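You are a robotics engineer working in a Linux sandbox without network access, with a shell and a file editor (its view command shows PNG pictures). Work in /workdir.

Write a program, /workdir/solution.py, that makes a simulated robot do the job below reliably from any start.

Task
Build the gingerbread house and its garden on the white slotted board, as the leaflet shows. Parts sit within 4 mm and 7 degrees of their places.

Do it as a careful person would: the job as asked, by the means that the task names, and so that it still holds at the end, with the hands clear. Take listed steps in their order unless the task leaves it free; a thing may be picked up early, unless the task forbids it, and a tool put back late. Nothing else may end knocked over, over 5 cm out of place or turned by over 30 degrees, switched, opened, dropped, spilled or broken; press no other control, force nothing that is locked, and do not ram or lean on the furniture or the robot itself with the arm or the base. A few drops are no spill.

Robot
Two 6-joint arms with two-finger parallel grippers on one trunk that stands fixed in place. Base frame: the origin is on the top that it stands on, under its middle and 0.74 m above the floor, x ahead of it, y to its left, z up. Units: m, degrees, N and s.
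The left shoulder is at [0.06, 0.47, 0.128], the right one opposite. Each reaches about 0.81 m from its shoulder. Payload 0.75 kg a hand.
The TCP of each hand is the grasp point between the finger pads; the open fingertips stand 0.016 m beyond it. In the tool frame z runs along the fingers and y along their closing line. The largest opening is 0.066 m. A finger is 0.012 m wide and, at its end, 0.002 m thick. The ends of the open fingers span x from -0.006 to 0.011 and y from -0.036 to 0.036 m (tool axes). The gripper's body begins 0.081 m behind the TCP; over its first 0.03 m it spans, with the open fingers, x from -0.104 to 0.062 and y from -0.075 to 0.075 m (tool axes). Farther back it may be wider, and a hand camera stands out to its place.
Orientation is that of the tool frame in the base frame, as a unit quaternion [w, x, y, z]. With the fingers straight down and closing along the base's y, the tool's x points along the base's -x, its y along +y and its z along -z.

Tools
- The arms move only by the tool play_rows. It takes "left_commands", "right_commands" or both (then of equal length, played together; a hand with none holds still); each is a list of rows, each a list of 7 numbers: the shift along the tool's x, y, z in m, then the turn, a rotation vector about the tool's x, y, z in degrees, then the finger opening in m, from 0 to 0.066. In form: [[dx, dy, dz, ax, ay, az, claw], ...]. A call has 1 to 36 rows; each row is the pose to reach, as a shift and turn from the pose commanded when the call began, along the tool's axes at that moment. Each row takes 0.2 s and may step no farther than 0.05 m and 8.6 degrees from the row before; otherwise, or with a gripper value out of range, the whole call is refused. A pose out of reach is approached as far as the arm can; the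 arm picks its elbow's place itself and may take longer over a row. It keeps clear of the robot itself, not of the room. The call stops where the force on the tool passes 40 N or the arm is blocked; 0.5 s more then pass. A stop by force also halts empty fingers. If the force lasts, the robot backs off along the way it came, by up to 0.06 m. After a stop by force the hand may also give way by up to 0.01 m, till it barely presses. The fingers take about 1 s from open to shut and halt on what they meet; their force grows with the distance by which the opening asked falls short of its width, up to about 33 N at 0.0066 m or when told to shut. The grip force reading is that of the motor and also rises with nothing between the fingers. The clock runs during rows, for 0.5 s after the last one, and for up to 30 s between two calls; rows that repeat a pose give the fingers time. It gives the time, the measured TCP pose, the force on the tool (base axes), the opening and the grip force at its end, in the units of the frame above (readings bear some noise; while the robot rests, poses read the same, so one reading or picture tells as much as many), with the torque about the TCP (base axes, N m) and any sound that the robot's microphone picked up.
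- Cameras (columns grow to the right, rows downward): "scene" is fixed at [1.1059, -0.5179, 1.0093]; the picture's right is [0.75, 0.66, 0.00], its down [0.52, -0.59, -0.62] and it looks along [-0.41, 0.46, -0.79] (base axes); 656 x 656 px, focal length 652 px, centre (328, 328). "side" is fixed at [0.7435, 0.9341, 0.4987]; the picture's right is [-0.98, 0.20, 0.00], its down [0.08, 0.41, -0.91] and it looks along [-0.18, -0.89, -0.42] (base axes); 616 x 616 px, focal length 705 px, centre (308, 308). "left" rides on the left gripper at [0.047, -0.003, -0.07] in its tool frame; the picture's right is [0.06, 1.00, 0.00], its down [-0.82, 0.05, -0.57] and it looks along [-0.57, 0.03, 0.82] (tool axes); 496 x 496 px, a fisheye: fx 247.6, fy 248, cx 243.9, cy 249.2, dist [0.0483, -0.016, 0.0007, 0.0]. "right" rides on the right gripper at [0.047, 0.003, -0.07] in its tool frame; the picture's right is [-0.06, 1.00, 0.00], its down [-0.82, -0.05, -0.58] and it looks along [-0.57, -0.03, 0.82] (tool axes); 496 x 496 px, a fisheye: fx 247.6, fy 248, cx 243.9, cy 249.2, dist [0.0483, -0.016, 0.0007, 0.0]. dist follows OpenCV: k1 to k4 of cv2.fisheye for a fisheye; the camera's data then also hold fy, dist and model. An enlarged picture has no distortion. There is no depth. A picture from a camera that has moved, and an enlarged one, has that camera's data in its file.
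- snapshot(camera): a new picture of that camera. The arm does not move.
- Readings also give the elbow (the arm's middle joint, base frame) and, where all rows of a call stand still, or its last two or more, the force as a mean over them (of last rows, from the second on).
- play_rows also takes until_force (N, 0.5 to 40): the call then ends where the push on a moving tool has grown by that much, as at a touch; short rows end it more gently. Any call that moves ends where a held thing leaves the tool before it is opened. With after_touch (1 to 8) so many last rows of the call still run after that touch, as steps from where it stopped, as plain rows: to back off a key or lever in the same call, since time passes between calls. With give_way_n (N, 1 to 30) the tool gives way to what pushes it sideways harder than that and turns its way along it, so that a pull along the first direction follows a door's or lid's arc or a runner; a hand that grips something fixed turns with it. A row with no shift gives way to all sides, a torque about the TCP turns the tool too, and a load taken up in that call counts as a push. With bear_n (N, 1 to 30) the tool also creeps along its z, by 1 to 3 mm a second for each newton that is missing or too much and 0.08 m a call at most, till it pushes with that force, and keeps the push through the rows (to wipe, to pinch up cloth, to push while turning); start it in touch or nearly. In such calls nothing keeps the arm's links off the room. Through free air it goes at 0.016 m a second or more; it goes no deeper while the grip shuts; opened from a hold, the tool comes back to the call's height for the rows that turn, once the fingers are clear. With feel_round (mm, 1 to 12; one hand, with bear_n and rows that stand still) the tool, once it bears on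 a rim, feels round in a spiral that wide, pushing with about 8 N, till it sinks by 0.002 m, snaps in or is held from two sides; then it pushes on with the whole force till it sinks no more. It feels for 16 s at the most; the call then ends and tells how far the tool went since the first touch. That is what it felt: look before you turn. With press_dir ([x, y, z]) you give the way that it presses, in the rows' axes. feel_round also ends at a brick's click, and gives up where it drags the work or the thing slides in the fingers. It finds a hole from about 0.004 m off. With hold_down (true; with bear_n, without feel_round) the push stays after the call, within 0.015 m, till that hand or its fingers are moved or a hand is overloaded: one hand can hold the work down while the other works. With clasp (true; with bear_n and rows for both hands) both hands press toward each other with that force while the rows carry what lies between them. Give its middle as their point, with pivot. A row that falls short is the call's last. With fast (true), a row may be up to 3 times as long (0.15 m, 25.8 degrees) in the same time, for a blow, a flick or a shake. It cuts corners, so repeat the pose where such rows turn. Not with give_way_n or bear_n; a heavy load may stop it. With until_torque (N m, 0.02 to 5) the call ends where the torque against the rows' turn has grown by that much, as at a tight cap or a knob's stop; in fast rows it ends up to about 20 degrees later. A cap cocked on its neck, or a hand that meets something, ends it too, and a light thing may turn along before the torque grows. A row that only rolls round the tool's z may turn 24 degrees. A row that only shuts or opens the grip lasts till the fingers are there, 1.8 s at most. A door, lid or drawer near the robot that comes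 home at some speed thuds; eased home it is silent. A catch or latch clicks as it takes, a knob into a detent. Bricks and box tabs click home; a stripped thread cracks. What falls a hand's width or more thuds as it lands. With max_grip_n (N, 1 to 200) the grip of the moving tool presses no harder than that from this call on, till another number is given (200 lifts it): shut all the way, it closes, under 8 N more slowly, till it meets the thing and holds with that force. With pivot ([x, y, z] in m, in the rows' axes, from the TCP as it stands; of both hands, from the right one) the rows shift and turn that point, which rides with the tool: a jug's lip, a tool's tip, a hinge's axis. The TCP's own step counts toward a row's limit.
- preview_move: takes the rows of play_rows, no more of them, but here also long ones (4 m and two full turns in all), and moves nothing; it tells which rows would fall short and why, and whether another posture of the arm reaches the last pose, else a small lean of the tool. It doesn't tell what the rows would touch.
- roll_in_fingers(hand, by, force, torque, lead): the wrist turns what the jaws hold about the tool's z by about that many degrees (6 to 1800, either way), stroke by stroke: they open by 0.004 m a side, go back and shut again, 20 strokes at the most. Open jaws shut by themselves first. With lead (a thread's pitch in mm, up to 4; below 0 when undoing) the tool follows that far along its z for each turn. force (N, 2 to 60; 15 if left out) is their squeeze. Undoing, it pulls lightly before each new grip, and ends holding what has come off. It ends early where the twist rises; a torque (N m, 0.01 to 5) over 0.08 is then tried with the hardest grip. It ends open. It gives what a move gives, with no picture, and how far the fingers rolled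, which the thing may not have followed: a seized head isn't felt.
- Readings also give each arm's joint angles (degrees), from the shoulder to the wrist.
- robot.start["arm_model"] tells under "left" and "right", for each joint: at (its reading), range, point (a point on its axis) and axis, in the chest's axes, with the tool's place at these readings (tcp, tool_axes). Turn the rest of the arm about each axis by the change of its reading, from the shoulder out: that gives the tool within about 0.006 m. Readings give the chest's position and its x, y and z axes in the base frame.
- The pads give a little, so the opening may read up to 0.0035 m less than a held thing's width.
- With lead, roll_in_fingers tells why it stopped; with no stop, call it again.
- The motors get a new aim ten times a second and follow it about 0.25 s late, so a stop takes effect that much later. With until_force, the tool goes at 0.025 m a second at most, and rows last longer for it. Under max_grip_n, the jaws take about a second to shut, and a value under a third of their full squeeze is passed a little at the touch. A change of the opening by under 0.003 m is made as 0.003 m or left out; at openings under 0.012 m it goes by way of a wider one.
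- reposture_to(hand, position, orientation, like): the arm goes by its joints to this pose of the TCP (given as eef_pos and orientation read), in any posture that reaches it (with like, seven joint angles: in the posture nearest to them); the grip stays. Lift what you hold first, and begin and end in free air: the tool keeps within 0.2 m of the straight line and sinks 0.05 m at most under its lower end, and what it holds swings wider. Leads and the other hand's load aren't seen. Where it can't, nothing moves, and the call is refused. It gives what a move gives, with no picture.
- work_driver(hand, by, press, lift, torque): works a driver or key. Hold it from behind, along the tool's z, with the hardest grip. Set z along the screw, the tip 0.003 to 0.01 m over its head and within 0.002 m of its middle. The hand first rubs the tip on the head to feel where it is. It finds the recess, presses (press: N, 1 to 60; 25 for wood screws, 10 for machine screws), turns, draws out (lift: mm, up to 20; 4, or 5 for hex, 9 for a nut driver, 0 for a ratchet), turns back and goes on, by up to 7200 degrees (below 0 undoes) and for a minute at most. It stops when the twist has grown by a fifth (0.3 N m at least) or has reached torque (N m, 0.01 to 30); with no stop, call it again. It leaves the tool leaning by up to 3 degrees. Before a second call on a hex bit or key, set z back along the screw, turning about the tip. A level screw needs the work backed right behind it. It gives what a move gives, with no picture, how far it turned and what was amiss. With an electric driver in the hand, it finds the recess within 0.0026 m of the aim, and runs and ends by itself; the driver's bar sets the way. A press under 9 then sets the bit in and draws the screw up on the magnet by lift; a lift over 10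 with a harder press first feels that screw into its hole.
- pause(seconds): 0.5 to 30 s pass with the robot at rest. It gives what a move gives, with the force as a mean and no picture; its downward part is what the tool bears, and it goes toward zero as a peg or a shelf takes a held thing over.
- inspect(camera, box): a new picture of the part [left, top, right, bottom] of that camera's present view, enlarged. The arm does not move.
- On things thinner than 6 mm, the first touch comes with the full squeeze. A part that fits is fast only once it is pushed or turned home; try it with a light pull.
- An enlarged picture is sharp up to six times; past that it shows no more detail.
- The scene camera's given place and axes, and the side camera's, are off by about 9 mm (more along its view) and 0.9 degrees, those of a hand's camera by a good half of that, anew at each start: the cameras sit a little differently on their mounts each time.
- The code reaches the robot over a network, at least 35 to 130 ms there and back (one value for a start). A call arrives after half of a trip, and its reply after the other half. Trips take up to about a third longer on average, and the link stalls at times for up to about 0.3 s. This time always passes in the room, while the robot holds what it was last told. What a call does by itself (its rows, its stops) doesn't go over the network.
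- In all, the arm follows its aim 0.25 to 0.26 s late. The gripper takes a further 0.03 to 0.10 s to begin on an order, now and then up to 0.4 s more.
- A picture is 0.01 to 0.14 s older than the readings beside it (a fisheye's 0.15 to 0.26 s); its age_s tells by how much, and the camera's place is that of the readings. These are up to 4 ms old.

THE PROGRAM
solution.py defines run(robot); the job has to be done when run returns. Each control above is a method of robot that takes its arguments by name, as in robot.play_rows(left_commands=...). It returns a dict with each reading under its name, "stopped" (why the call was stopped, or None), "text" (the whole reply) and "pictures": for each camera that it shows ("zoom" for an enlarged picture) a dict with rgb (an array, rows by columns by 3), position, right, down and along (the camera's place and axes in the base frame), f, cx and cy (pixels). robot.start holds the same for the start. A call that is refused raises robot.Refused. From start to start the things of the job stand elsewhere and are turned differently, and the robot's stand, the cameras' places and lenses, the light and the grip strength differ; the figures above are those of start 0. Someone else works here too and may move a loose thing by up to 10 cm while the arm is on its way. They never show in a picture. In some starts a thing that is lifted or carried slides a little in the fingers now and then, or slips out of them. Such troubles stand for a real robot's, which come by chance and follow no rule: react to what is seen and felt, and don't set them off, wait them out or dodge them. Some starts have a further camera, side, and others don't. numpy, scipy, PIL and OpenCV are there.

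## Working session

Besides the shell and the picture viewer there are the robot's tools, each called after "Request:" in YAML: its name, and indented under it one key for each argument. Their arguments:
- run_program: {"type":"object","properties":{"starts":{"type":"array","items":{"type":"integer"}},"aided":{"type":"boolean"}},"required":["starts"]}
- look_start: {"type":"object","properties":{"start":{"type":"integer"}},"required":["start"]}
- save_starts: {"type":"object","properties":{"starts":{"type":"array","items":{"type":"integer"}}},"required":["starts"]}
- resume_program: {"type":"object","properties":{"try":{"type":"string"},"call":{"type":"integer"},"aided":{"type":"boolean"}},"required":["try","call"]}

Start 0 reads:
t: 0.0
left_eef_pos: [0.3507, 0.2272, 0.2143]
left_orientation: [-0.009, 0.001, 1.0, 0.007]
left_wrist_force: [-0.3, -0.1, 0.3]
left_moment: [-0.06, -0.04, -0.02]
left_grip_width: 0.066
left_grasp_force: 0.1
left_joint angles: [39.8, 4.6, 0.0, 87.0, 0.1, 89.8, 39.7]
left_elbow: [0.1241, 0.4171, 0.4222]
right_eef_pos: [0.3697, -0.6615, 0.2538]
right_orientation: [-0.012, 0.004, 1.0, 0.006]
right_wrist_force: [-0.3, 0.5, 0.6]
right_moment: [-0.03, 0.02, 0.0]
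right_grip_width: 0.066
right_grasp_force: 0.0
right_joint angles: [-31.6, 2.2, 0.0, 82.5, -0.1, 96.9, -31.3]
right_elbow: [0.1201, -0.507, 0.4259]
chest position: [0.0001, -0.0001, 0.128]
chest axes: [[1.0, -0.0002, 0.0], [0.0002, 1.0, 0.0], [0.0, 0.0, 1.0]]
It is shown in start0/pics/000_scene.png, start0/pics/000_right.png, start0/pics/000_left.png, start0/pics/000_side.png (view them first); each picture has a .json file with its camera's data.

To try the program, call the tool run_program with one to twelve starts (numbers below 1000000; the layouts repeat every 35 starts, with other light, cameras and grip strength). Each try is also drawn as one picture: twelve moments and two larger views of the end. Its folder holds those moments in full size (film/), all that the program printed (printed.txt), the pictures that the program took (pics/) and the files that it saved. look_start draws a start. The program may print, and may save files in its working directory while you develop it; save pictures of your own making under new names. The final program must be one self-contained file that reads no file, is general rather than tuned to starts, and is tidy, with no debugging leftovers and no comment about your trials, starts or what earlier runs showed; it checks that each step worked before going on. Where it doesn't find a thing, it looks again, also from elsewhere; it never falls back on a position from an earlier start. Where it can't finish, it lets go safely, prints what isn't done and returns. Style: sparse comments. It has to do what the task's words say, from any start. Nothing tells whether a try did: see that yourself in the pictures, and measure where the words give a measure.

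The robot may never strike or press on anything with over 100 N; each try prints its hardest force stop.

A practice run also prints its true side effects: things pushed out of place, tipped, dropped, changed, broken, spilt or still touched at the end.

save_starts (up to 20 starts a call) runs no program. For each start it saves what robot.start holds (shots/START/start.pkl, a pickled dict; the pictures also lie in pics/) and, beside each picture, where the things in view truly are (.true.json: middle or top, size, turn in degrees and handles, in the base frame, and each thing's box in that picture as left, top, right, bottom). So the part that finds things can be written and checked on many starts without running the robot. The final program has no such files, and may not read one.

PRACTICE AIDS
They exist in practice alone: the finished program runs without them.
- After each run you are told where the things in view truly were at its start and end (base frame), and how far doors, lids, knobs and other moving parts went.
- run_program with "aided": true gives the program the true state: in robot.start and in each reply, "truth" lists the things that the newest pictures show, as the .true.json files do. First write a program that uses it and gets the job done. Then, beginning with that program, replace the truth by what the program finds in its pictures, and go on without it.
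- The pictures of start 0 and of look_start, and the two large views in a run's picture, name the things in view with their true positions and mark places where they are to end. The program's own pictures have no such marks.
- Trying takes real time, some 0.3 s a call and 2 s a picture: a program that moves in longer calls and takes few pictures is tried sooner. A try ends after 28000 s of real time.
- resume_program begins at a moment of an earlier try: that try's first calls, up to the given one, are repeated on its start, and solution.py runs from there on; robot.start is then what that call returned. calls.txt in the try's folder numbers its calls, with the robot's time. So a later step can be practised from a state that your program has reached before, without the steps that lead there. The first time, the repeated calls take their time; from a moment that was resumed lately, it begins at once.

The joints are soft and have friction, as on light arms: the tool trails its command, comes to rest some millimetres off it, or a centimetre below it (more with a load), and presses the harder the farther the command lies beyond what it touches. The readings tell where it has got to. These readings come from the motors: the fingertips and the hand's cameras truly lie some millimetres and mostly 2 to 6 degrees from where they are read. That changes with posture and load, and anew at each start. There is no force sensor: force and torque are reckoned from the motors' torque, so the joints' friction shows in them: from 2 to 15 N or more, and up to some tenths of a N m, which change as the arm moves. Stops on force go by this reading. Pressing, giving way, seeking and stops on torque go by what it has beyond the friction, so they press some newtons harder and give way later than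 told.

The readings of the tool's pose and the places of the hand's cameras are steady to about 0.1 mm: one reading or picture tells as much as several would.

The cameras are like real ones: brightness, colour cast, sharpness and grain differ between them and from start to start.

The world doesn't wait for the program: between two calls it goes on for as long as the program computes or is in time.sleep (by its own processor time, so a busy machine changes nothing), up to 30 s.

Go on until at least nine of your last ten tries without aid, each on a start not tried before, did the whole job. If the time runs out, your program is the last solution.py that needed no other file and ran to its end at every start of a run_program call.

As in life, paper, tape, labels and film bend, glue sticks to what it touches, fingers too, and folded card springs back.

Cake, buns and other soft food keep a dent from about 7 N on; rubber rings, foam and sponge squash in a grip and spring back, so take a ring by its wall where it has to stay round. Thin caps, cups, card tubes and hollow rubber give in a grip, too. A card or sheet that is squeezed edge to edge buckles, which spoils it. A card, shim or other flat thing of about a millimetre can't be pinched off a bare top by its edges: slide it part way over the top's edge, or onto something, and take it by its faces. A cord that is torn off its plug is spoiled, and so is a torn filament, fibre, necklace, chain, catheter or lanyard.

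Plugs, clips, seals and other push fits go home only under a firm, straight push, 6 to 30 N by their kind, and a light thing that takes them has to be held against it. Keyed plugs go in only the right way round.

```bash
cd /workdir; ls -laR . | head -50; cat start0/pics/*.json; nproc; free -g; python3 -V; pip list 2>/dev/null
```

```text
.:
total 16
drwxr-xr-x  4 agent agent 4096 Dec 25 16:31 .
drwxr-xr-x 22 root  root  4096 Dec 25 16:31 ..
drwxr-xr-x  2 agent agent 4096 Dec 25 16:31 pics
drwxr-xr-x  3 agent agent 4096 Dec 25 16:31 start0

./pics:
total 8
drwxr-xr-x 2 agent agent 4096 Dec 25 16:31 .
drwxr-xr-x 4 agent agent 4096 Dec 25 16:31 ..

./start0:
total 12
drwxr-xr-x 3 agent agent 4096 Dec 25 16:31 .
drwxr-xr-x 4 agent agent 4096 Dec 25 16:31 ..
drwxr-xr-x 2 agent agent 4096 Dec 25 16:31 pics

./start0/pics:
total 1808
drwxr-xr-x 2 agent agent   4096 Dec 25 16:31 .
drwxr-xr-x 3 agent agent   4096 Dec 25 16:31 ..
-rw-r--r-- 1 agent agent    266 Jan  1  1970 000_left.json
-rw-r--r-- 1 agent agent 318058 Jan  1  1970 000_left.png
-rw-r--r-- 1 agent agent    270 Jan  1  1970 000_right.json
-rw-r--r-- 1 agent agent 287830 Jan  1  1970 000_right.png
-rw-r--r-- 1 agent agent    198 Jan  1  1970 000_scene.json
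-rw-r--r-- 1 agent agent 625750 Jan  1  1970 000_scene.png
-rw-r--r-- 1 agent agent    196 Jan  1  1970 000_side.json
-rw-r--r-- 1 agent agent 587708 Jan  1  1970 000_side.png
{"position": [0.3043, 0.2248, 0.2853], "right": [-0.056, 0.9983, 0.0147], "down": [0.8266, 0.038, 0.5614], "along": [0.56, 0.0436, -0.8274], "f": 247.6, "cx": 243.9, "cy": 249.2, "fy": 248.0, "dist": [0.0483, -0.016, 0.0007, 0.0], "model": "fisheye", "age_s": 0.197}{"position": [0.325, -0.6594, 0.3256], "right": [0.0676, 0.9976, 0.0112], "down": [0.8297, -0.0625, 0.5547], "along": [0.5542, -0.0283, -0.832], "f": 247.6, "cx": 243.9, "cy": 249.2, "fy": 248.0, "dist": [0.0483, -0.016, 0.0007, 0.0], "model": "fisheye", "age_s": 0.217}{"position": [1.1059, -0.5179, 1.0093], "right": [0.7474, 0.6643, 0.0], "down": [0.5225, -0.5879, -0.6175], "along": [-0.4102, 0.4616, -0.7865], "f": 651.7, "cx": 328.0, "cy": 328.0, "age_s": 0.107}{"position": [0.7435, 0.9341, 0.4987], "right": [-0.9803, 0.1977, 0.0], "down": [0.0829, 0.4109, -0.9079], "along": [-0.1795, -0.89, -0.4192], "f": 705.0, "cx": 308.0, "cy": 308.0, "age_s": 0.097}2
               total        used        free      shared  buff/cache   available
Mem:               3           0           3           0           0           3
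Swap:              0           0           0
Python 3.13.15
```

View /workdir/start0/pics/000_scene.png

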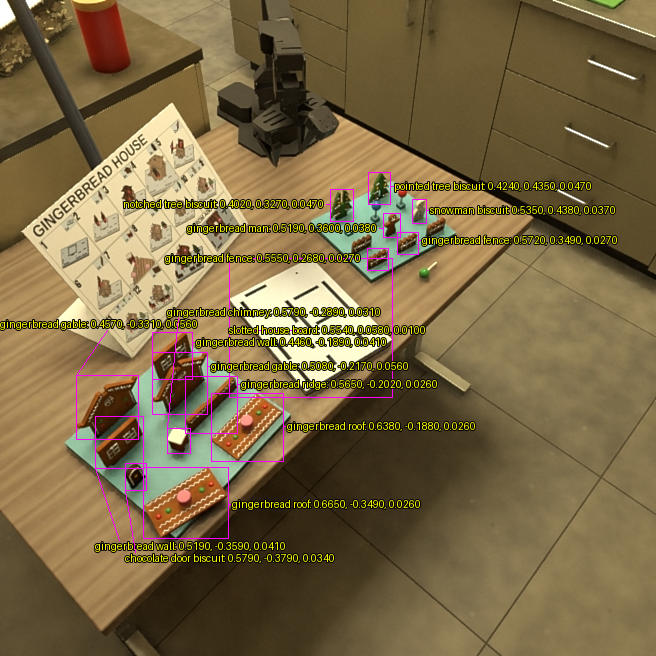

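View /workdir/start0/pics/000_side.png

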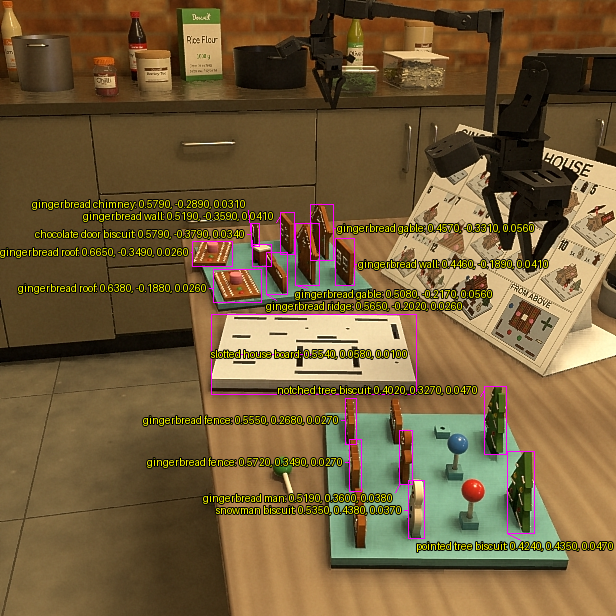

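View /workdir/start0/pics/000_left.png

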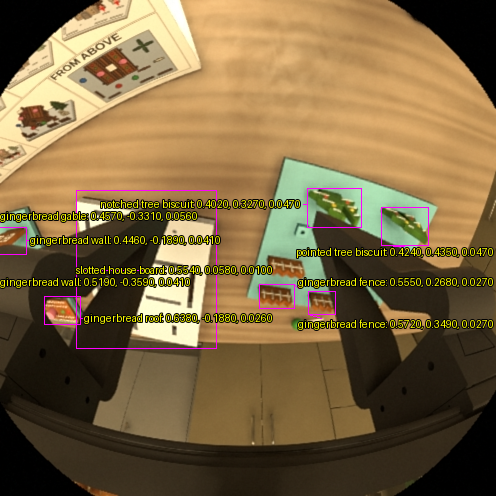

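View /workdir/start0/pics/000_right.png

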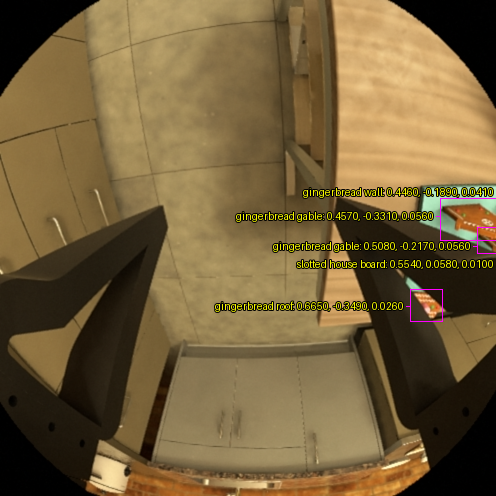

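Request:
save_starts:
  starts: [0,1,2,3,4,5,6,7,8,9,10,11,12,13,14,15,16,17,18,19]

```text
shots/0: start.pkl, pics/000_scene.true.json, pics/000_right.true.json, pics/000_left.true.json, pics/000_side.true.json
shots/1: start.pkl, pics/000_scene.true.json, pics/000_right.true.json, pics/000_left.true.json, pics/000_side.true.json
shots/2: start.pkl, pics/000_scene.true.json, pics/000_right.true.json, pics/000_left.true.json, pics/000_side.true.json
shots/3: start.pkl, pics/000_scene.true.json, pics/000_right.true.json, pics/000_left.true.json, pics/000_side.true.json
shots/4: start.pkl, pics/000_scene.true.json, pics/000_right.true.json, pics/000_left.true.json, pics/000_side.true.json
shots/5: start.pkl, pics/000_scene.true.json, pics/000_right.true.json, pics/000_left.true.json, pics/000_side.true.json
shots/6: start.pkl, pics/000_scene.true.json, pics/000_right.true.json, pics/000_left.true.json, pics/000_side.true.json
shots/7: start.pkl, pics/000_scene.true.json, pics/000_right.true.json, pics/000_left.true.json, pics/000_side.true.json
shots/8: start.pkl, pics/000_scene.true.json, pics/000_right.true.json, pics/000_left.true.json, pics/000_side.true.json
shots/9: start.pkl, pics/000_scene.true.json, pics/000_right.true.json, pics/000_left.true.json, pics/000_side.true.json
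shots/10: start.pkl, pics/000_scene.true.json, pics/000_right.true.json, pics/000_left.true.json, pics/000_side.true.json
shots/11: start.pkl, pics/000_scene.true.json, pics/000_right.true.json, pics/000_left.true.json, pics/000_side.true.json
shots/12: start.pkl, pics/000_scene.true.json, pics/000_right.true.json, pics/000_left.true.json, pics/000_side.true.json
shots/13: start.pkl, pics/000_scene.true.json, pics/000_right.true.json, pics/000_left.true.json, pics/000_side.true.json
shots/14: start.pkl, pics/000_scene.true.json, pics/000_right.true.json, pics/000_left.true.json, pics/000_side.true.json
shots/15: start.pkl, pics/000_scene.true.json, pics/000_right.true.json, pics/000_left.true.json, pics/000_side.true.json
shots/16: start.pkl, pics/000_scene.true.json, pics/000_right.true.json, pics/000_left.true.json, pics/000_side.true.json
shots/17: start.pkl, pics/000_scene.true.json, pics/000_right.true.json, pics/000_left.true.json, pics/000_side.true.json
shots/18: start.pkl, pics/000_scene.true.json, pics/000_right.true.json, pics/000_left.true.json, pics/000_side.true.json
shots/19: start.pkl, pics/000_scene.true.json, pics/000_right.true.json, pics/000_left.true.json, pics/000_side.true.json
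```

```bash
cd /workdir; ls -R shots/0; cat shots/0/pics/*scene.true.json; python3 -c "
import numpy, scipy, cv2, PIL
print(numpy.__version__, scipy.__version__, cv2.__version__, PIL.__version__)
import pickle
d=pickle.load(open('shots/0/start.pkl','rb'))
for k,v in d.items():
    if k=='pictures':
        for c,p in v.items(): print(c,{a:(b if a!='rgb' else b.shape) for a,b in p.items()})
    else: print(k,v)
"
```

```text
shots/0:
pics
start.pkl

shots/0/pics:
000_left.json
000_left.png
000_left.true.json
000_right.json
000_right.png
000_right.true.json
000_scene.json
000_scene.png
000_scene.true.json
000_side.json
000_side.png
000_side.true.json
{"time_s": 0.0, "things": [{"name": "slotted house board", "centre": [0.554, 0.058, 0.01], "size": [0.27, 0.2, 0.02], "yaw": -12.0, "tilt": 0, "foot_top_z": [0.0, 0.02], "box": [229, 258, 392, 397]}, {"name": "gingerbread wall", "centre": [0.519, -0.359, 0.041], "size": [0.08, 0.008, 0.072], "yaw": 94.0, "tilt": 0, "foot_top_z": [0.005, 0.077], "box": [95, 416, 143, 468]}, {"name": "gingerbread wall", "centre": [0.446, -0.189, 0.041], "size": [0.08, 0.008, 0.072], "yaw": 94.0, "tilt": 0, "foot_top_z": [0.005, 0.077], "box": [152, 332, 192, 379]}, {"name": "gingerbread gable", "centre": [0.508, -0.217, 0.056], "size": [0.129, 0.008, 0.103], "yaw": 94.0, "tilt": 0, "foot_top_z": [0.005, 0.108], "box": [152, 352, 207, 414]}, {"name": "gingerbread gable", "centre": [0.457, -0.331, 0.056], "size": [0.129, 0.008, 0.103], "yaw": 94.0, "tilt": 0, "foot_top_z": [0.005, 0.108], "box": [76, 375, 138, 439]}, {"name": "chocolate door biscuit", "centre": [0.579, -0.379, 0.034], "size": [0.028, 0.008, 0.058], "yaw": 94.0, "tilt": 0, "foot_top_z": [0.005, 0.063], "box": [125, 463, 146, 490]}, {"name": "gingerbread roof", "centre": [0.665, -0.349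, 0.026], "size": [0.118, 0.063, 0.024], "yaw": 78.0, "tilt": 0, "foot_top_z": [0.014, 0.038], "box": [143, 467, 228, 538]}, {"name": "gingerbread roof", "centre": [0.638, -0.188, 0.026], "size": [0.118, 0.063, 0.024], "yaw": 94.0, "tilt": 0, "foot_top_z": [0.014, 0.038], "box": [211, 393, 283, 461]}, {"name": "gingerbread ridge", "centre": [0.565, -0.202, 0.026], "size": [0.118, 0.008, 0.042], "yaw": 94.0, "tilt": 0, "foot_top_z": [0.005, 0.047], "box": [185, 376, 237, 433]}, {"name": "gingerbread chimney", "centre": [0.579, -0.289, 0.031], "size": [0.024, 0.024, 0.033], "yaw": -156.0, "tilt": 0, "foot_top_z": [0.014, 0.047], "box": [167, 428, 190, 453]}, {"name": "notched tree biscuit", "centre": [0.402, 0.327, 0.047], "size": [0.062, 0.008, 0.084], "yaw": 78.0, "tilt": 0, "foot_top_z": [0.005, 0.089], "box": [330, 189, 353, 221]}, {"name": "pointed tree biscuit", "centre": [0.424, 0.435, 0.047], "size": [0.062, 0.008, 0.082], "yaw": 78.0, "tilt": 0, "foot_top_z": [0.006, 0.088], "box": [368, 172, 390, 204]}, {"name": "gingerbread man", "centre": [0.519, 0.36, 0.038], "size": [0.042, 0.008, 0.066], "yaw": 78.0, "tilt": 0, "foot_top_z": [0.005, 0.072], "box": [383, 213, 400, 237]}, {"name": "snowman biscuit", "centre": [0.535, 0.438, 0.037], "size": [0.034, 0.008, 0.064], "yaw": 78.0, "tilt": 0, "foot_top_z": [0.005, 0.07], "box": [412, 199, 426, 223]}, {"name": "gingerbread fence", "centre": [0.555, 0.268, 0.027], "size": [0.05, 0.008, 0.043], "yaw": 78.0, "tilt": 0, "foot_top_z": [0.005, 0.048], "box": [367, 248, 388, 270]}, {"name": "gingerbread fence", "centre": [0.572, 0.349, 0.027], "size": [0.05, 0.008, 0.043], "yaw": 78.0, "tilt": 0, "foot_top_z": [0.005, 0.048], "box": [397, 232, 418, 254]}]}2.3.5 1.16.1 4.12.0 12.3.0
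stopped None
text t: 0.0
left_eef_pos: [0.3507, 0.2272, 0.2143]
left_orientation: [-0.009, 0.001, 1.0, 0.007]
left_wrist_force: [-0.3, -0.1, 0.3]
left_moment: [-0.06, -0.04, -0.02]
left_grip_width: 0.066
left_grasp_force: 0.1
left_joint angles: [39.8, 4.6, 0.0, 87.0, 0.1, 89.8, 39.7]
left_elbow: [0.1241, 0.4171, 0.4222]
right_eef_pos: [0.3697, -0.6615, 0.2538]
right_orientation: [-0.012, 0.004, 1.0, 0.006]
right_wrist_force: [-0.3, 0.5, 0.6]
right_moment: [-0.03, 0.02, 0.0]
right_grip_width: 0.066
right_grasp_force: 0.0
right_joint angles: [-31.6, 2.2, 0.0, 82.5, -0.1, 96.9, -31.3]
right_elbow: [0.1201, -0.507, 0.4259]
chest position: [0.0001, -0.0001, 0.128]
chest axes: [[1.0, -0.0002, 0.0], [0.0002, 1.0, 0.0], [0.0, 0.0, 1.0]]
t 0.0
left_eef_pos [0.3507, 0.2272, 0.2143]
left_orientation [-0.009, 0.001, 1.0, 0.007]
left_wrist_force [-0.3, -0.1, 0.3]
left_moment [-0.06, -0.04, -0.02]
left_grip_width 0.066
left_grasp_force 0.1
left_joint angles [39.8, 4.6, 0.0, 87.0, 0.1, 89.8, 39.7]
left_elbow [0.1241, 0.4171, 0.4222]
right_eef_pos [0.3697, -0.6615, 0.2538]
right_orientation [-0.012, 0.004, 1.0, 0.006]
right_wrist_force [-0.3, 0.5, 0.6]
right_moment [-0.03, 0.02, 0.0]
right_grip_width 0.066
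right_grasp_force 0.0
right_joint angles [-31.6, 2.2, 0.0, 82.5, -0.1, 96.9, -31.3]
right_elbow [0.1201, -0.507, 0.4259]
chest position [0.0001, -0.0001, 0.128]
chest axes [[1.0, -0.0002, 0.0], [0.0002, 1.0, 0.0], [0.0, 0.0, 1.0]]
scene {'position': array([ 1.1059, -0.5179,  1.0093]), 'right': array([0.7474, 0.6643, 0.    ]), 'down': array([ 0.5225, -0.5879, -0.6175]), 'along': array([-0.4102,  0.4616, -0.7865]), 'f': 651.7, 'cx': 328.0, 'cy': 328.0, 'age_s': 0.107, 'rgb': (656, 656, 3)}
right {'position': array([ 0.325 , -0.6594,  0.3256]), 'right': array([0.0676, 0.9976, 0.0112]), 'down': array([ 0.8297, -0.0625,  0.5547]), 'along': array([ 0.5542, -0.0283, -0.832 ]), 'f': 247.6, 'cx': 243.9, 'cy': 249.2, 'fy': 248.0, 'dist': array([ 0.0483, -0.016 ,  0.0007,  0.    ]), 'model': 'fisheye', 'age_s': 0.217, 'rgb': (496, 496, 3)}
left {'position': array([0.3043, 0.2248, 0.2853]), 'right': array([-0.056 ,  0.9983,  0.0147]), 'down': array([0.8266, 0.038 , 0.5614]), 'along': array([ 0.56  ,  0.0436, -0.8274]), 'f': 247.6, 'cx': 243.9, 'cy': 249.2, 'fy': 248.0, 'dist': array([ 0.0483, -0.016 ,  0.0007,  0.    ]), 'model': 'fisheye', 'age_s': 0.197, 'rgb': (496, 496, 3)}
side {'position': array([0.7435, 0.9341, 0.4987]), 'right': array([-0.9803,  0.1977,  0.    ]), 'down': array([ 0.0829,  0.4109, -0.9079]), 'along': array([-0.1795, -0.89  , -0.4192]), 'f': 705.0, 'cx': 308.0, 'cy': 308.0, 'age_s': 0.097, 'rgb': (616, 616, 3)}
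arm_model {'left': {'at': [39.85, 4.6, 0.0, 86.96, 0.05, 89.77, 39.67], 'range': [[-175.0, 175.0], [-104.0, 70.0], [0.0, 0.0], [2.0, 178.0], [-175.0, 175.0], [-105.0, 126.0], [-175.0, 175.0]], 'point': [[0.06, 0.47, -0.048], [0.06, 0.47, 0.0], [0.06, 0.47, 0.0], [0.1241, 0.4165, 0.2943], [0.2776, 0.2884, 0.2888], [0.3543, 0.2244, 0.2861], [0.3524, 0.2259, 0.1814]], 'axis': [[0.0, 0.0, -1.0], [0.6407, 0.7678, 0.0], [0.0, 0.0, 0.0], [0.6407, 0.7678, 0.0], [-0.7675, 0.6405, 0.0272], [0.6407, 0.7678, -0.001], [0.0184, -0.0141, 0.9997]], 'slides': [False, False, False, False, False, False, False], 'tcp': [0.3507, 0.2272, 0.0864], 'tool_axes': [[-0.9998, 0.0021, 0.0176], [0.0023, 0.9999, 0.0141], [-0.0176, 0.0141, -0.9997]]}, 'right': {'at': [-31.64, 2.18, 0.0, 82.48, -0.11, 96.94, -31.33], 'range': [[-175.0, 175.0], [-104.0, 70.0], [0.0, 0.0], [2.0, 178.0], [-175.0, 175.0], [-105.0, 126.0], [-175.0, 175.0]], 'point': [[0.06, -0.47, -0.048], [0.06, -0.47, 0.0], [0.06, -0.47, 0.0], [0.1204, -0.5072, 0.2976], [0.2899, -0.6116, 0.3162], [0.3747, -0.6639, 0.3255], [0.3721, -0.6625, 0.2208]], 'axis': [[0.0, 0.0, 1.0], [0.5245, 0.8514, 0.0], [0.0, 0.0, 0.0], [0.5245, 0.8514, 0.0], [0.8477, -0.5222, 0.0931], [0.5247, 0.8513, -0.0019], [-0.0248, 0.013, -0.9996]], 'slides': [False, False, False, False, False, False, False], 'tcp': [0.3698, -0.6613, 0.1258], 'tool_axes': [[-0.9997, 0.0062, 0.024], [0.0065, 0.9999, 0.0129], [-0.024, 0.013, -0.9996]]}}
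```

Request:
save_starts:
  starts: [20,21,22,23,24,25,26,27,28,29,30,31,32,33,34,35,36,37,38,39]

```text
shots/20: start.pkl, pics/000_scene.true.json, pics/000_right.true.json, pics/000_left.true.json, pics/000_side.true.json
shots/21: start.pkl, pics/000_scene.true.json, pics/000_right.true.json, pics/000_left.true.json, pics/000_side.true.json
shots/22: start.pkl, pics/000_scene.true.json, pics/000_right.true.json, pics/000_left.true.json, pics/000_side.true.json
shots/23: start.pkl, pics/000_scene.true.json, pics/000_right.true.json, pics/000_left.true.json, pics/000_side.true.json
shots/24: start.pkl, pics/000_scene.true.json, pics/000_right.true.json, pics/000_left.true.json, pics/000_side.true.json
shots/25: start.pkl, pics/000_scene.true.json, pics/000_right.true.json, pics/000_left.true.json, pics/000_side.true.json
shots/26: start.pkl, pics/000_scene.true.json, pics/000_right.true.json, pics/000_left.true.json, pics/000_side.true.json
shots/27: start.pkl, pics/000_scene.true.json, pics/000_right.true.json, pics/000_left.true.json, pics/000_side.true.json
shots/28: start.pkl, pics/000_scene.true.json, pics/000_right.true.json, pics/000_left.true.json, pics/000_side.true.json
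shots/29: start.pkl, pics/000_scene.true.json, pics/000_right.true.json, pics/000_left.true.json, pics/000_side.true.json
shots/30: start.pkl, pics/000_scene.true.json, pics/000_right.true.json, pics/000_left.true.json, pics/000_side.true.json
shots/31: start.pkl, pics/000_scene.true.json, pics/000_right.true.json, pics/000_left.true.json, pics/000_side.true.json
shots/32: start.pkl, pics/000_scene.true.json, pics/000_right.true.json, pics/000_left.true.json, pics/000_side.true.json
shots/33: start.pkl, pics/000_scene.true.json, pics/000_right.true.json, pics/000_left.true.json, pics/000_side.true.json
shots/34: start.pkl, pics/000_scene.true.json, pics/000_right.true.json, pics/000_left.true.json, pics/000_side.true.json
shots/35: start.pkl, pics/000_scene.true.json, pics/000_right.true.json, pics/000_left.true.json, pics/000_side.true.json
shots/36: start.pkl, pics/000_scene.true.json, pics/000_right.true.json, pics/000_left.true.json, pics/000_side.true.json
shots/37: start.pkl, pics/000_scene.true.json, pics/000_right.true.json, pics/000_left.true.json, pics/000_side.true.json
shots/38: start.pkl, pics/000_scene.true.json, pics/000_right.true.json, pics/000_left.true.json, pics/000_side.true.json
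shots/39: start.pkl, pics/000_scene.true.json, pics/000_right.true.json, pics/000_left.true.json, pics/000_side.true.json
```

```bash
cd /workdir; mkdir -p v; cat > mont.py <<'E'
import sys,cv2,numpy as np
def mont(files,cols,out,size=None):
    ims=[cv2.imread(f) if isinstance(f,str) else f for f in files]
    if size: ims=[cv2.resize(i,(size,int(size*i.shape[0]/i.shape[1])),interpolation=cv2.INTER_AREA if size<i.shape[1] else cv2.INTER_CUBIC) for i in ims]
    h=max(i.shape[0] for i in ims);w=max(i.shape[1] for i in ims)
    rows=(len(ims)+cols-1)//cols
    M=np.zeros((rows*h,cols*w,3),np.uint8)
    for k,i in enumerate(ims): M[k//cols*h:k//cols*h+i.shape[0],k%cols*w:k%cols*w+i.shape[1]]=i
    cv2.imwrite(out,M)
if __name__=='__main__':
    mont(sys.argv[4:],int(sys.argv[2]),sys.argv[1],int(sys.argv[3]) or None)
E
python3 mont.py v/a.png 3 0 shots/{0,1,2,3,4,5}/pics/000_scene.png; python3 mont.py v/b.png 3 0 shots/{6,7,8,9,10,11}/pics/000_scene.png
```

```text
(no output)
```

View /workdir/v/a.png

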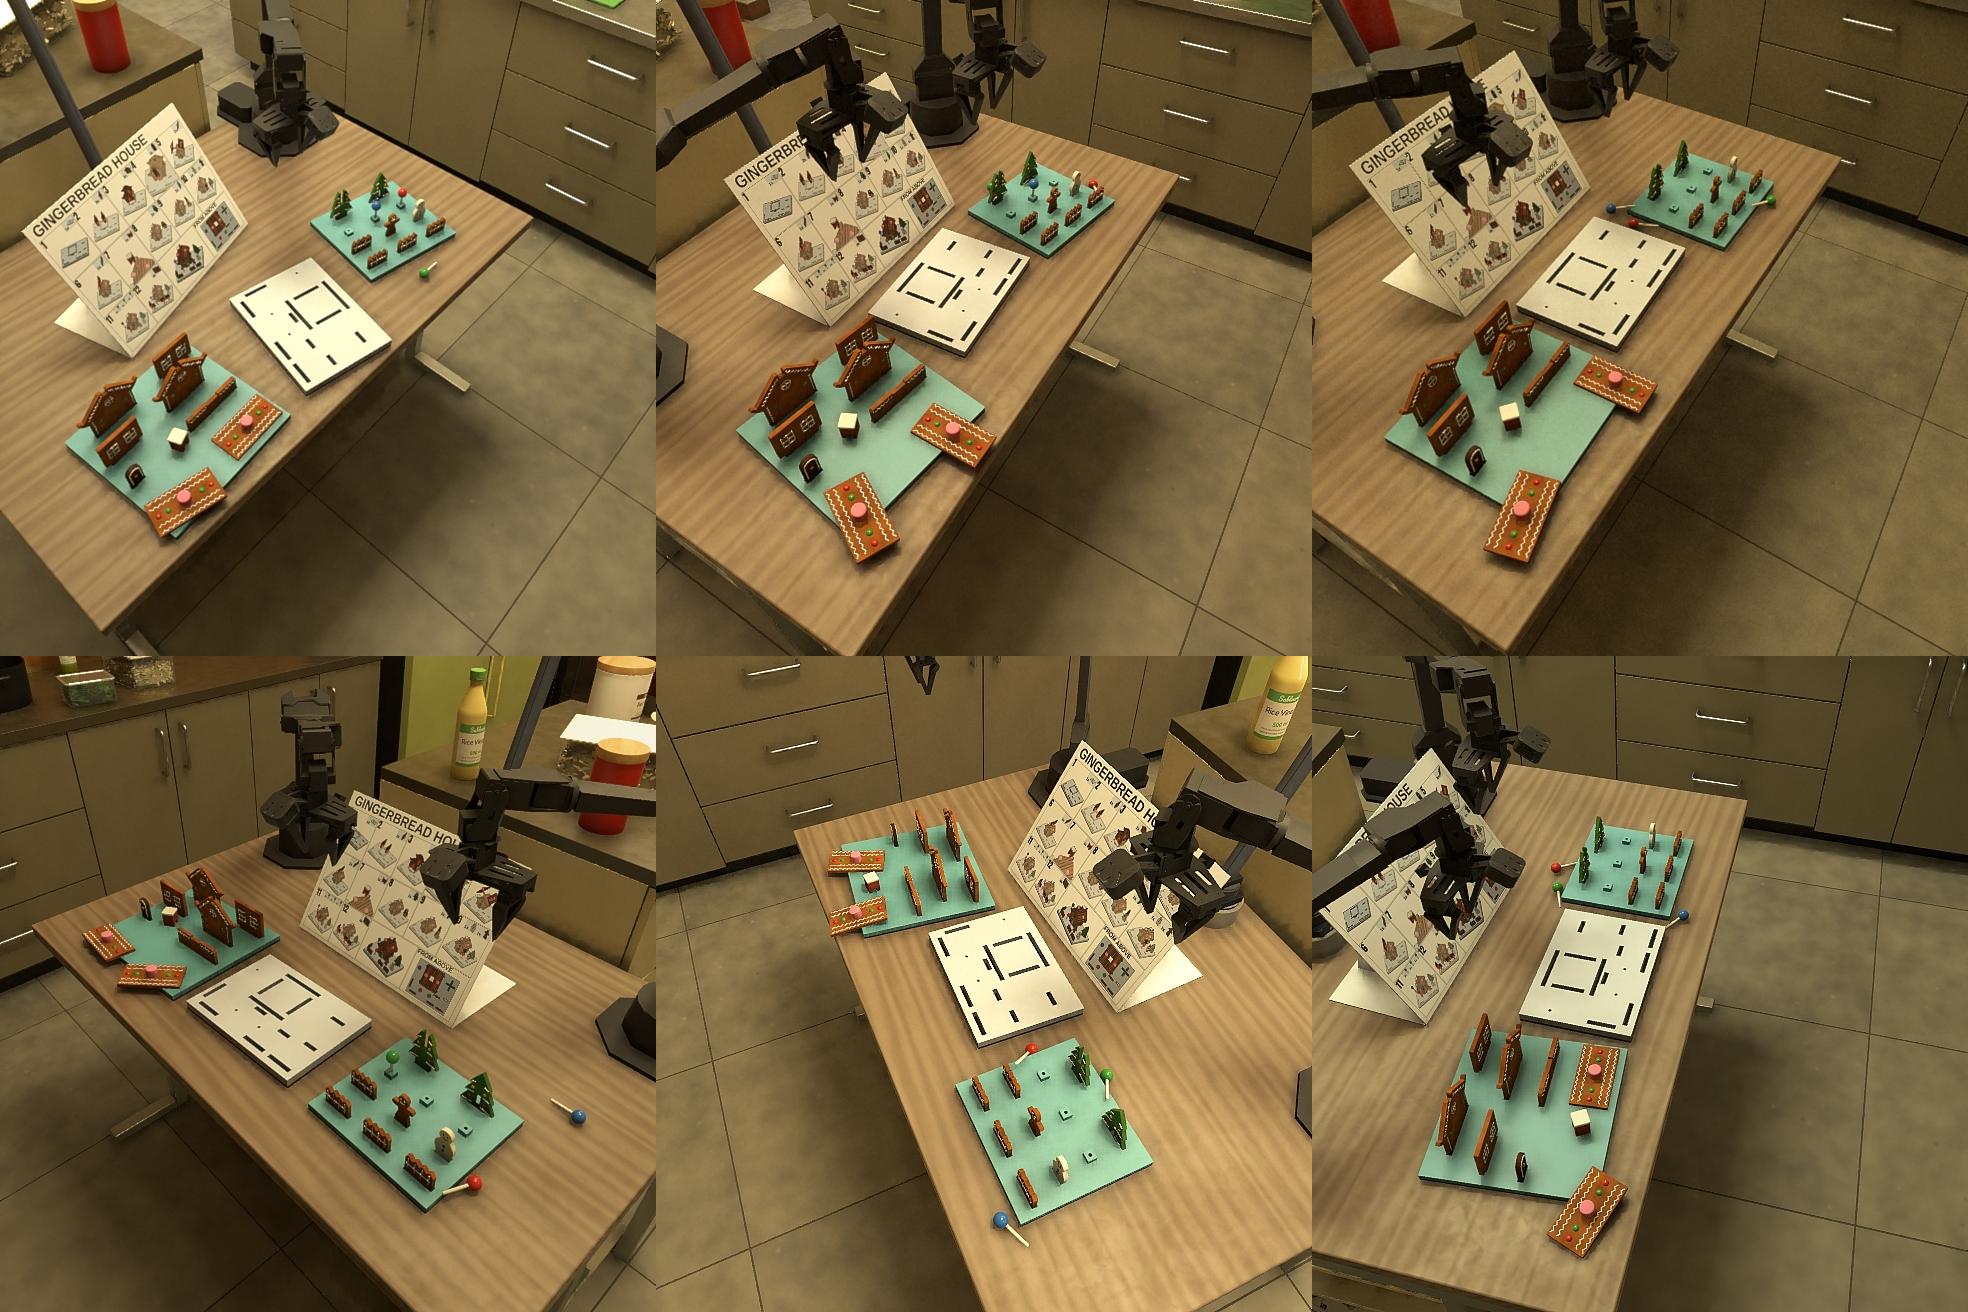

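View /workdir/v/b.png

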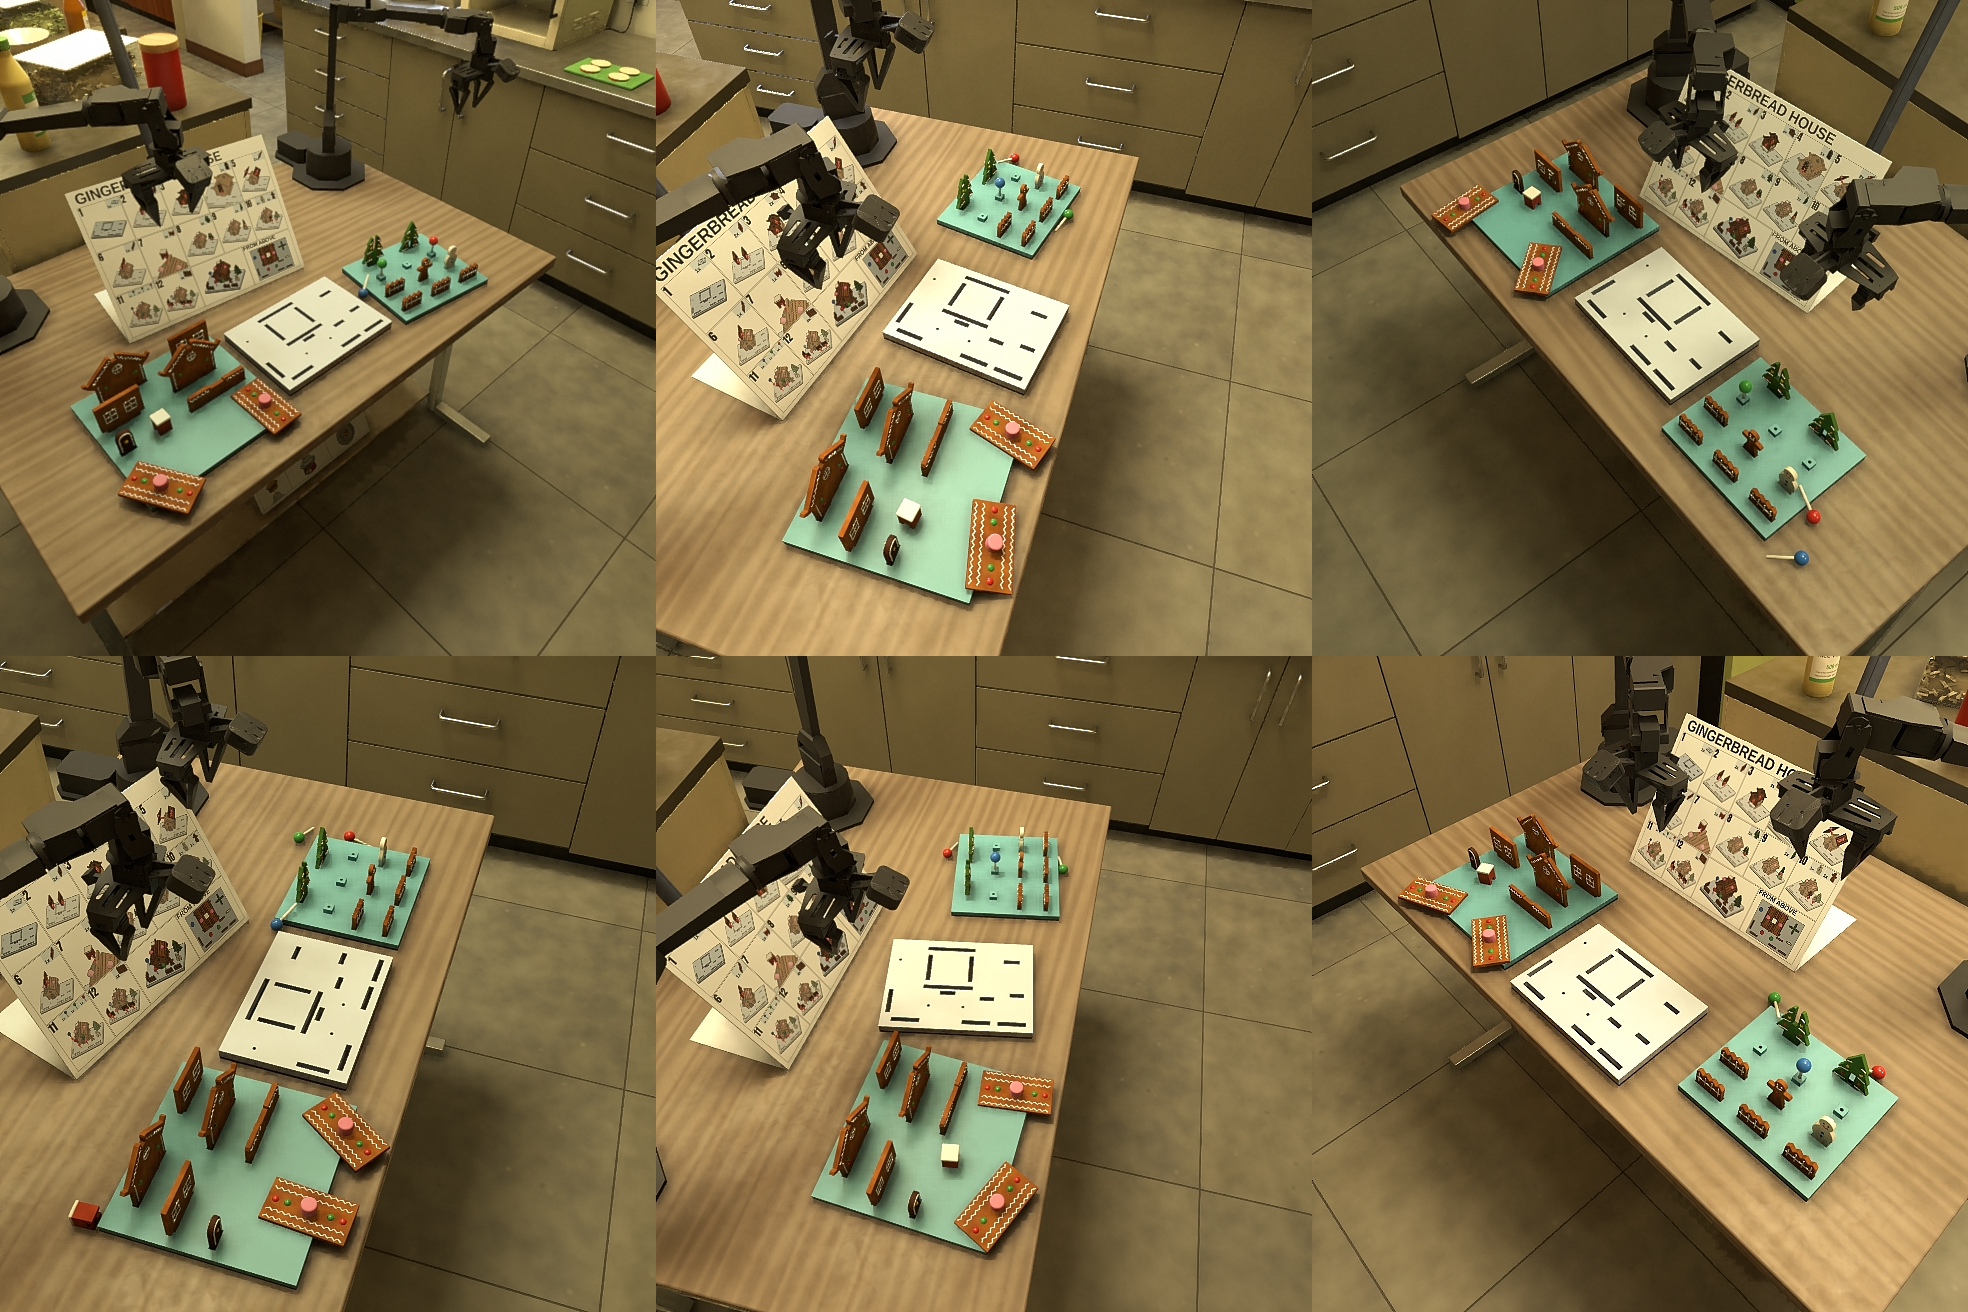

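```bash
cd /workdir; cat > solution.py <<'E'
import numpy as np, cv2
def run(robot):
    print([m for m in dir(robot) if not m.startswith('_')])
    print(robot.start.keys())
    for t in robot.start.get('truth',[]): print(t)
    for cam,box in [('scene',[15,95,265,365]),('scene',[20,190,130,300]),('scene',[90,130,200,240]),('scene',[140,130,250,240]),('scene',[60,250,170,360]),('scene',[140,190,250,300]),('scene',[220,240,400,420]),('side',[385,120,616,380]),('side',[470,270,580,380]),('side',[200,250,420,470])]:
        r=robot.inspect(camera=cam,box=box)
        z=r['pictures']['zoom']
        print({k:(v if k!='rgb' else v.shape) for k,v in z.items()}, r['text'])
E
python3 - <<'E'
import json,glob
for s in range(0,36):
    T={}
    for f in glob.glob(f'/workdir/shots/{s}/pics/*.true.json'):
        for t in json.load(open(f))['things']:
            T[(t['name'],tuple(t['centre']))]=t
    out=[]
    for (n,c),t in sorted(T.items()):
        if any(k in n for k in ['board','chimney','roof','lolli','ridge','notched']) or n not in ['gingerbread wall','gingerbread gable','chocolate door biscuit','pointed tree biscuit','gingerbread man','snowman biscuit','gingerbread fence']:
            out.append(f"{n.split()[-1][:5]}{list(c)}y{t['yaw']:.0f}"+(f"t{t['tilt']}" if t['tilt'] else ''))
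    import os
    print(s,'S' if os.path.exists(f'/workdir/shots/{s}/pics/000_side.png') else '-',' '.join(out).replace(', ',',').replace('0.','.'))
E
```

```text
0 S chimn[.579,-.289,.031]y-156 ridge[.565,-.202,.026]y94 roof[.638,-.188,.026]y94 roof[.665,-.349,.026]y78 biscu[.402,.327,.047]y78 board[.554,.058,.01]y-12
1 S chimn[.468,-.362,.031]y118 ridge[.495,-.271,.026]y82 roof[.569,-.46,.026]y153 roof[.607,-.285,.026]y-1 biscu[.366,.259,.047]y80 board[.426,-.012,.01]y94
2 S chimn[.533,-.36,.031]y51 ridge[.53,-.266,.026]y92 roof[.627,-.221,.026]y3 roof[.637,-.465,.026]y-75 biscu[.44,.225,.047]y90 board[.48,-.029,.01]y94
3 S chimn[.502,-.39,.031]y126 ridge[.517,-.267,.026]y94 roof[.627,-.256,.026]y-46 roof[.635,-.414,.026]y-94 biscu[.422,.24,.047]y89 board[.515,-.019,.01]y92
4 S chimn[.612,-.331,.031]y-86 ridge[.543,-.276,.026]y83 roof[.619,-.423,.026]y158 roof[.666,-.265,.025]y-13t13 biscu[.44,.225,.047]y90 board[.46,-.023,.01]y87
5 S chimn[.599,-.284,.031]y32 ridge[.52,-.202,.026]y95 roof[.593,-.187,.026]y95 roof[.647,-.414,.023]y71t10 biscu[.44,.275,.047]y90 board[.53,.04,.01]y90
6 S chimn[.538,-.362,.031]y90 ridge[.538,-.25,.026]y90 roof[.618,-.206,.026]y-178 roof[.637,-.424,.026]y-149 biscu[.457,.234,.047]y82 board[.521,-.018,.01]y90
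7 S chimn[.55,-.327,.031]y-96 ridge[.544,-.203,.026]y91 roof[.648,-.157,.026]y-17 roof[.672,-.327,.024]y104t16 biscu[.398,.33,.047]y80 board[.524,.043,.01]y-8
8 S chimn[.491,-.385,.031]y101 ridge[.485,-.259,.026]y92 roof[.577,-.238,.026]y-137 roof[.603,-.454,.026]y-172 biscu[.416,.221,.047]y91 board[.465,-.005,.01]y90
9 S chimn[.366,-.397,.012]y94t90 ridge[.539,-.2,.026]y91 roof[.642,-.305,.026]y-3 roof[.652,-.172,.026]y-34 biscu[.44,.275,.047]y90 board[.53,.04,.01]y90
10 S chimn[.57,-.302,.031]y-171 ridge[.55,-.206,.026]y86 roof[.645,-.17,.026]y-175 roof[.653,-.352,.026]y63 biscu[.455,.267,.047]y100 board[.5,.021,.01]y10
11 S chimn[.508,-.379,.031]y120 ridge[.501,-.25,.026]y91 roof[.601,-.237,.026]y-122 roof[.612,-.411,.026]y113 biscu[.378,.266,.047]y90 board[.531,.002,.01]y91
12 S chimn[.568,-.324,.031]y99 ridge[.55,-.213,.026]y99 roof[.624,-.208,.026]y78 roof[.65,-.397,.026]y92 biscu[.44,.275,.047]y90 board[.511,.044,.01]y87
13 S chimn[.466,-.399,.031]y-15 ridge[.477,-.263,.026]y85 roof[.552,-.26,.026]y85 roof[.588,-.421,.025]y-5t13 biscu[.386,.249,.047]y89 board[.454,-.016,.01]y-176
14 S chimn[.513,-.314,.031]y94 ridge[.504,-.202,.026]y94 roof[.604,-.205,.026]y154 roof[.608,-.407,.025]y76t11 biscu[.397,.312,.047]y79 board[.512,.039,.01]y-92
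15 S chimn[.35,-.415,.012]y-158t90 ridge[.531,-.252,.026]y94 roof[.616,-.385,.026]y94 roof[.621,-.246,.026]y-140 biscu[.44,.225,.047]y90 board[.519,.002,.01]y-168
16 S chimn[.464,-.222,.031]y91 ridge[.552,-.204,.026]y92 roof[.65,-.365,.026]y71 roof[.653,-.157,.026]y3 biscu[.44,.275,.047]y90 board[.539,.049,.01]y87
17 S chimn[.521,-.419,.017]y0 ridge[.538,-.2,.026]y90 roof[.601,-.187,.026]y-80 roof[.631,-.419,.023]y-86t11 biscu[.44,.275,.047]y90 board[.53,.04,.01]y90
18 S chimn[.302,-.422,.012]y175t90 ridge[.488,-.25,.026]y90 roof[.573,-.414,.026]y-49 roof[.616,-.221,.023]y-85t18 biscu[.39,.225,.047]y90 board[.488,-.001,.01]y94
19 S chimn[.521,-.374,.031]y88 ridge[.524,-.262,.026]y88 roof[.586,-.467,.026]y-111 roof[.598,-.255,.026]y88 biscu[.384,.225,.047]y91 board[.456,-.022,.01]y-166
20 S chimn[.512,-.311,.031]y87 ridge[.517,-.199,.026]y87 roof[.592,-.194,.026]y87 roof[.62,-.351,.026]y21 biscu[.42,.274,.047]y82 board[.499,.026,.01]y-167
21 S chimn[.647,-.383,.012]y113t90 ridge[.49,-.254,.026]y93 roof[.6,-.259,.026]y-45 roof[.601,-.445,.026]y-10 biscu[.391,.222,.047]y89 board[.453,-.002,.01]y91
22 S chimn[.518,-.316,.031]y146 ridge[.528,-.205,.026]y91 roof[.62,-.202,.026]y-143 roof[.655,-.405,.025]y176t12 biscu[.438,.276,.047]y94 board[.493,.029,.01]y9
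23 S chimn[.563,-.452,.031]y-155 ridge[.527,-.264,.026]y91 roof[.601,-.254,.026]y91 roof[.633,-.42,.026]y-79 biscu[.428,.245,.047]y75 board[.479,-.032,.01]y91
24 S chimn[.548,-.333,.031]y127 ridge[.547,-.207,.026]y97 roof[.651,-.142,.026]y37 roof[.664,-.364,.026]y-120 biscu[.44,.275,.047]y90 board[.49,.061,.01]y-172
25 S chimn[.676,-.155,.012]y8t90 ridge[.521,-.207,.026]y94 roof[.625,-.411,.025]y172t18 roof[.649,-.272,.025]y112t15 biscu[.433,.307,.047]y90 board[.505,.033,.01]y87
26 S chimn[.524,-.362,.031]y92 ridge[.52,-.25,.026]y92 roof[.594,-.238,.026]y92 roof[.599,-.386,.026]y92 biscu[.419,.255,.047]y87 board[.495,.019,.01]y-179
27 S chimn[.373,-.427,.012]y119t90 ridge[.556,-.199,.026]y90 roof[.657,-.146,.026]y-2 roof[.665,-.396,.026]y-140 biscu[.398,.308,.047]y89 board[.53,.04,.01]y90
28 S chimn[.616,-.445,.012]y172t90 ridge[.526,-.214,.026]y92 roof[.622,-.343,.026]y-3 roof[.634,-.226,.026]y-40 biscu[.441,.336,.047]y73 board[.519,.035,.01]y-101
29 S chimn[.295,-.426,.012]y129t90 ridge[.482,-.252,.026]y92 roof[.595,-.225,.026]y-82 roof[.615,-.392,.023]y103t16 biscu[.411,.225,.047]y89 board[.48,-.01,.01]y90
30 S chimn[.517,-.318,.031]y105 ridge[.53,-.215,.026]y88 roof[.604,-.209,.026]y88 roof[.648,-.364,.025]y59t13 biscu[.432,.28,.047]y94 board[.533,.027,.01]y88
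31 S chimn[.317,-.427,.012]y162t90 ridge[.511,-.276,.026]y84 roof[.585,-.274,.026]y84 roof[.592,-.423,.026]y121 biscu[.39,.251,.047]y90 board[.489,-.007,.01]y-87
32 S chimn[.348,-.405,.012]y3t90 ridge[.561,-.282,.026]y80 roof[.613,-.374,.026]y-107 roof[.656,-.251,.026]y169 biscu[.44,.225,.047]y90 board[.532,-.018,.01]y170
33 S chimn[.535,-.325,.031]y88 ridge[.54,-.213,.026]y88 roof[.637,-.367,.026]y-2 roof[.647,-.149,.026]y-121 biscu[.45,.303,.047]y81 board[.516,.064,.01]y3
34 S chimn[.5,-.334,.031]y17 ridge[.488,-.2,.026]y90 roof[.57,-.175,.026]y-90 roof[.624,-.346,.021]y88t17 biscu[.389,.311,.047]y89 board[.507,.045,.01]y90
35 S chimn[.579,-.289,.031]y-156 ridge[.565,-.202,.026]y94 roof[.638,-.188,.026]y94 roof[.665,-.349,.026]y78 biscu[.402,.327,.047]y78 board[.554,.058,.01]y-12
```

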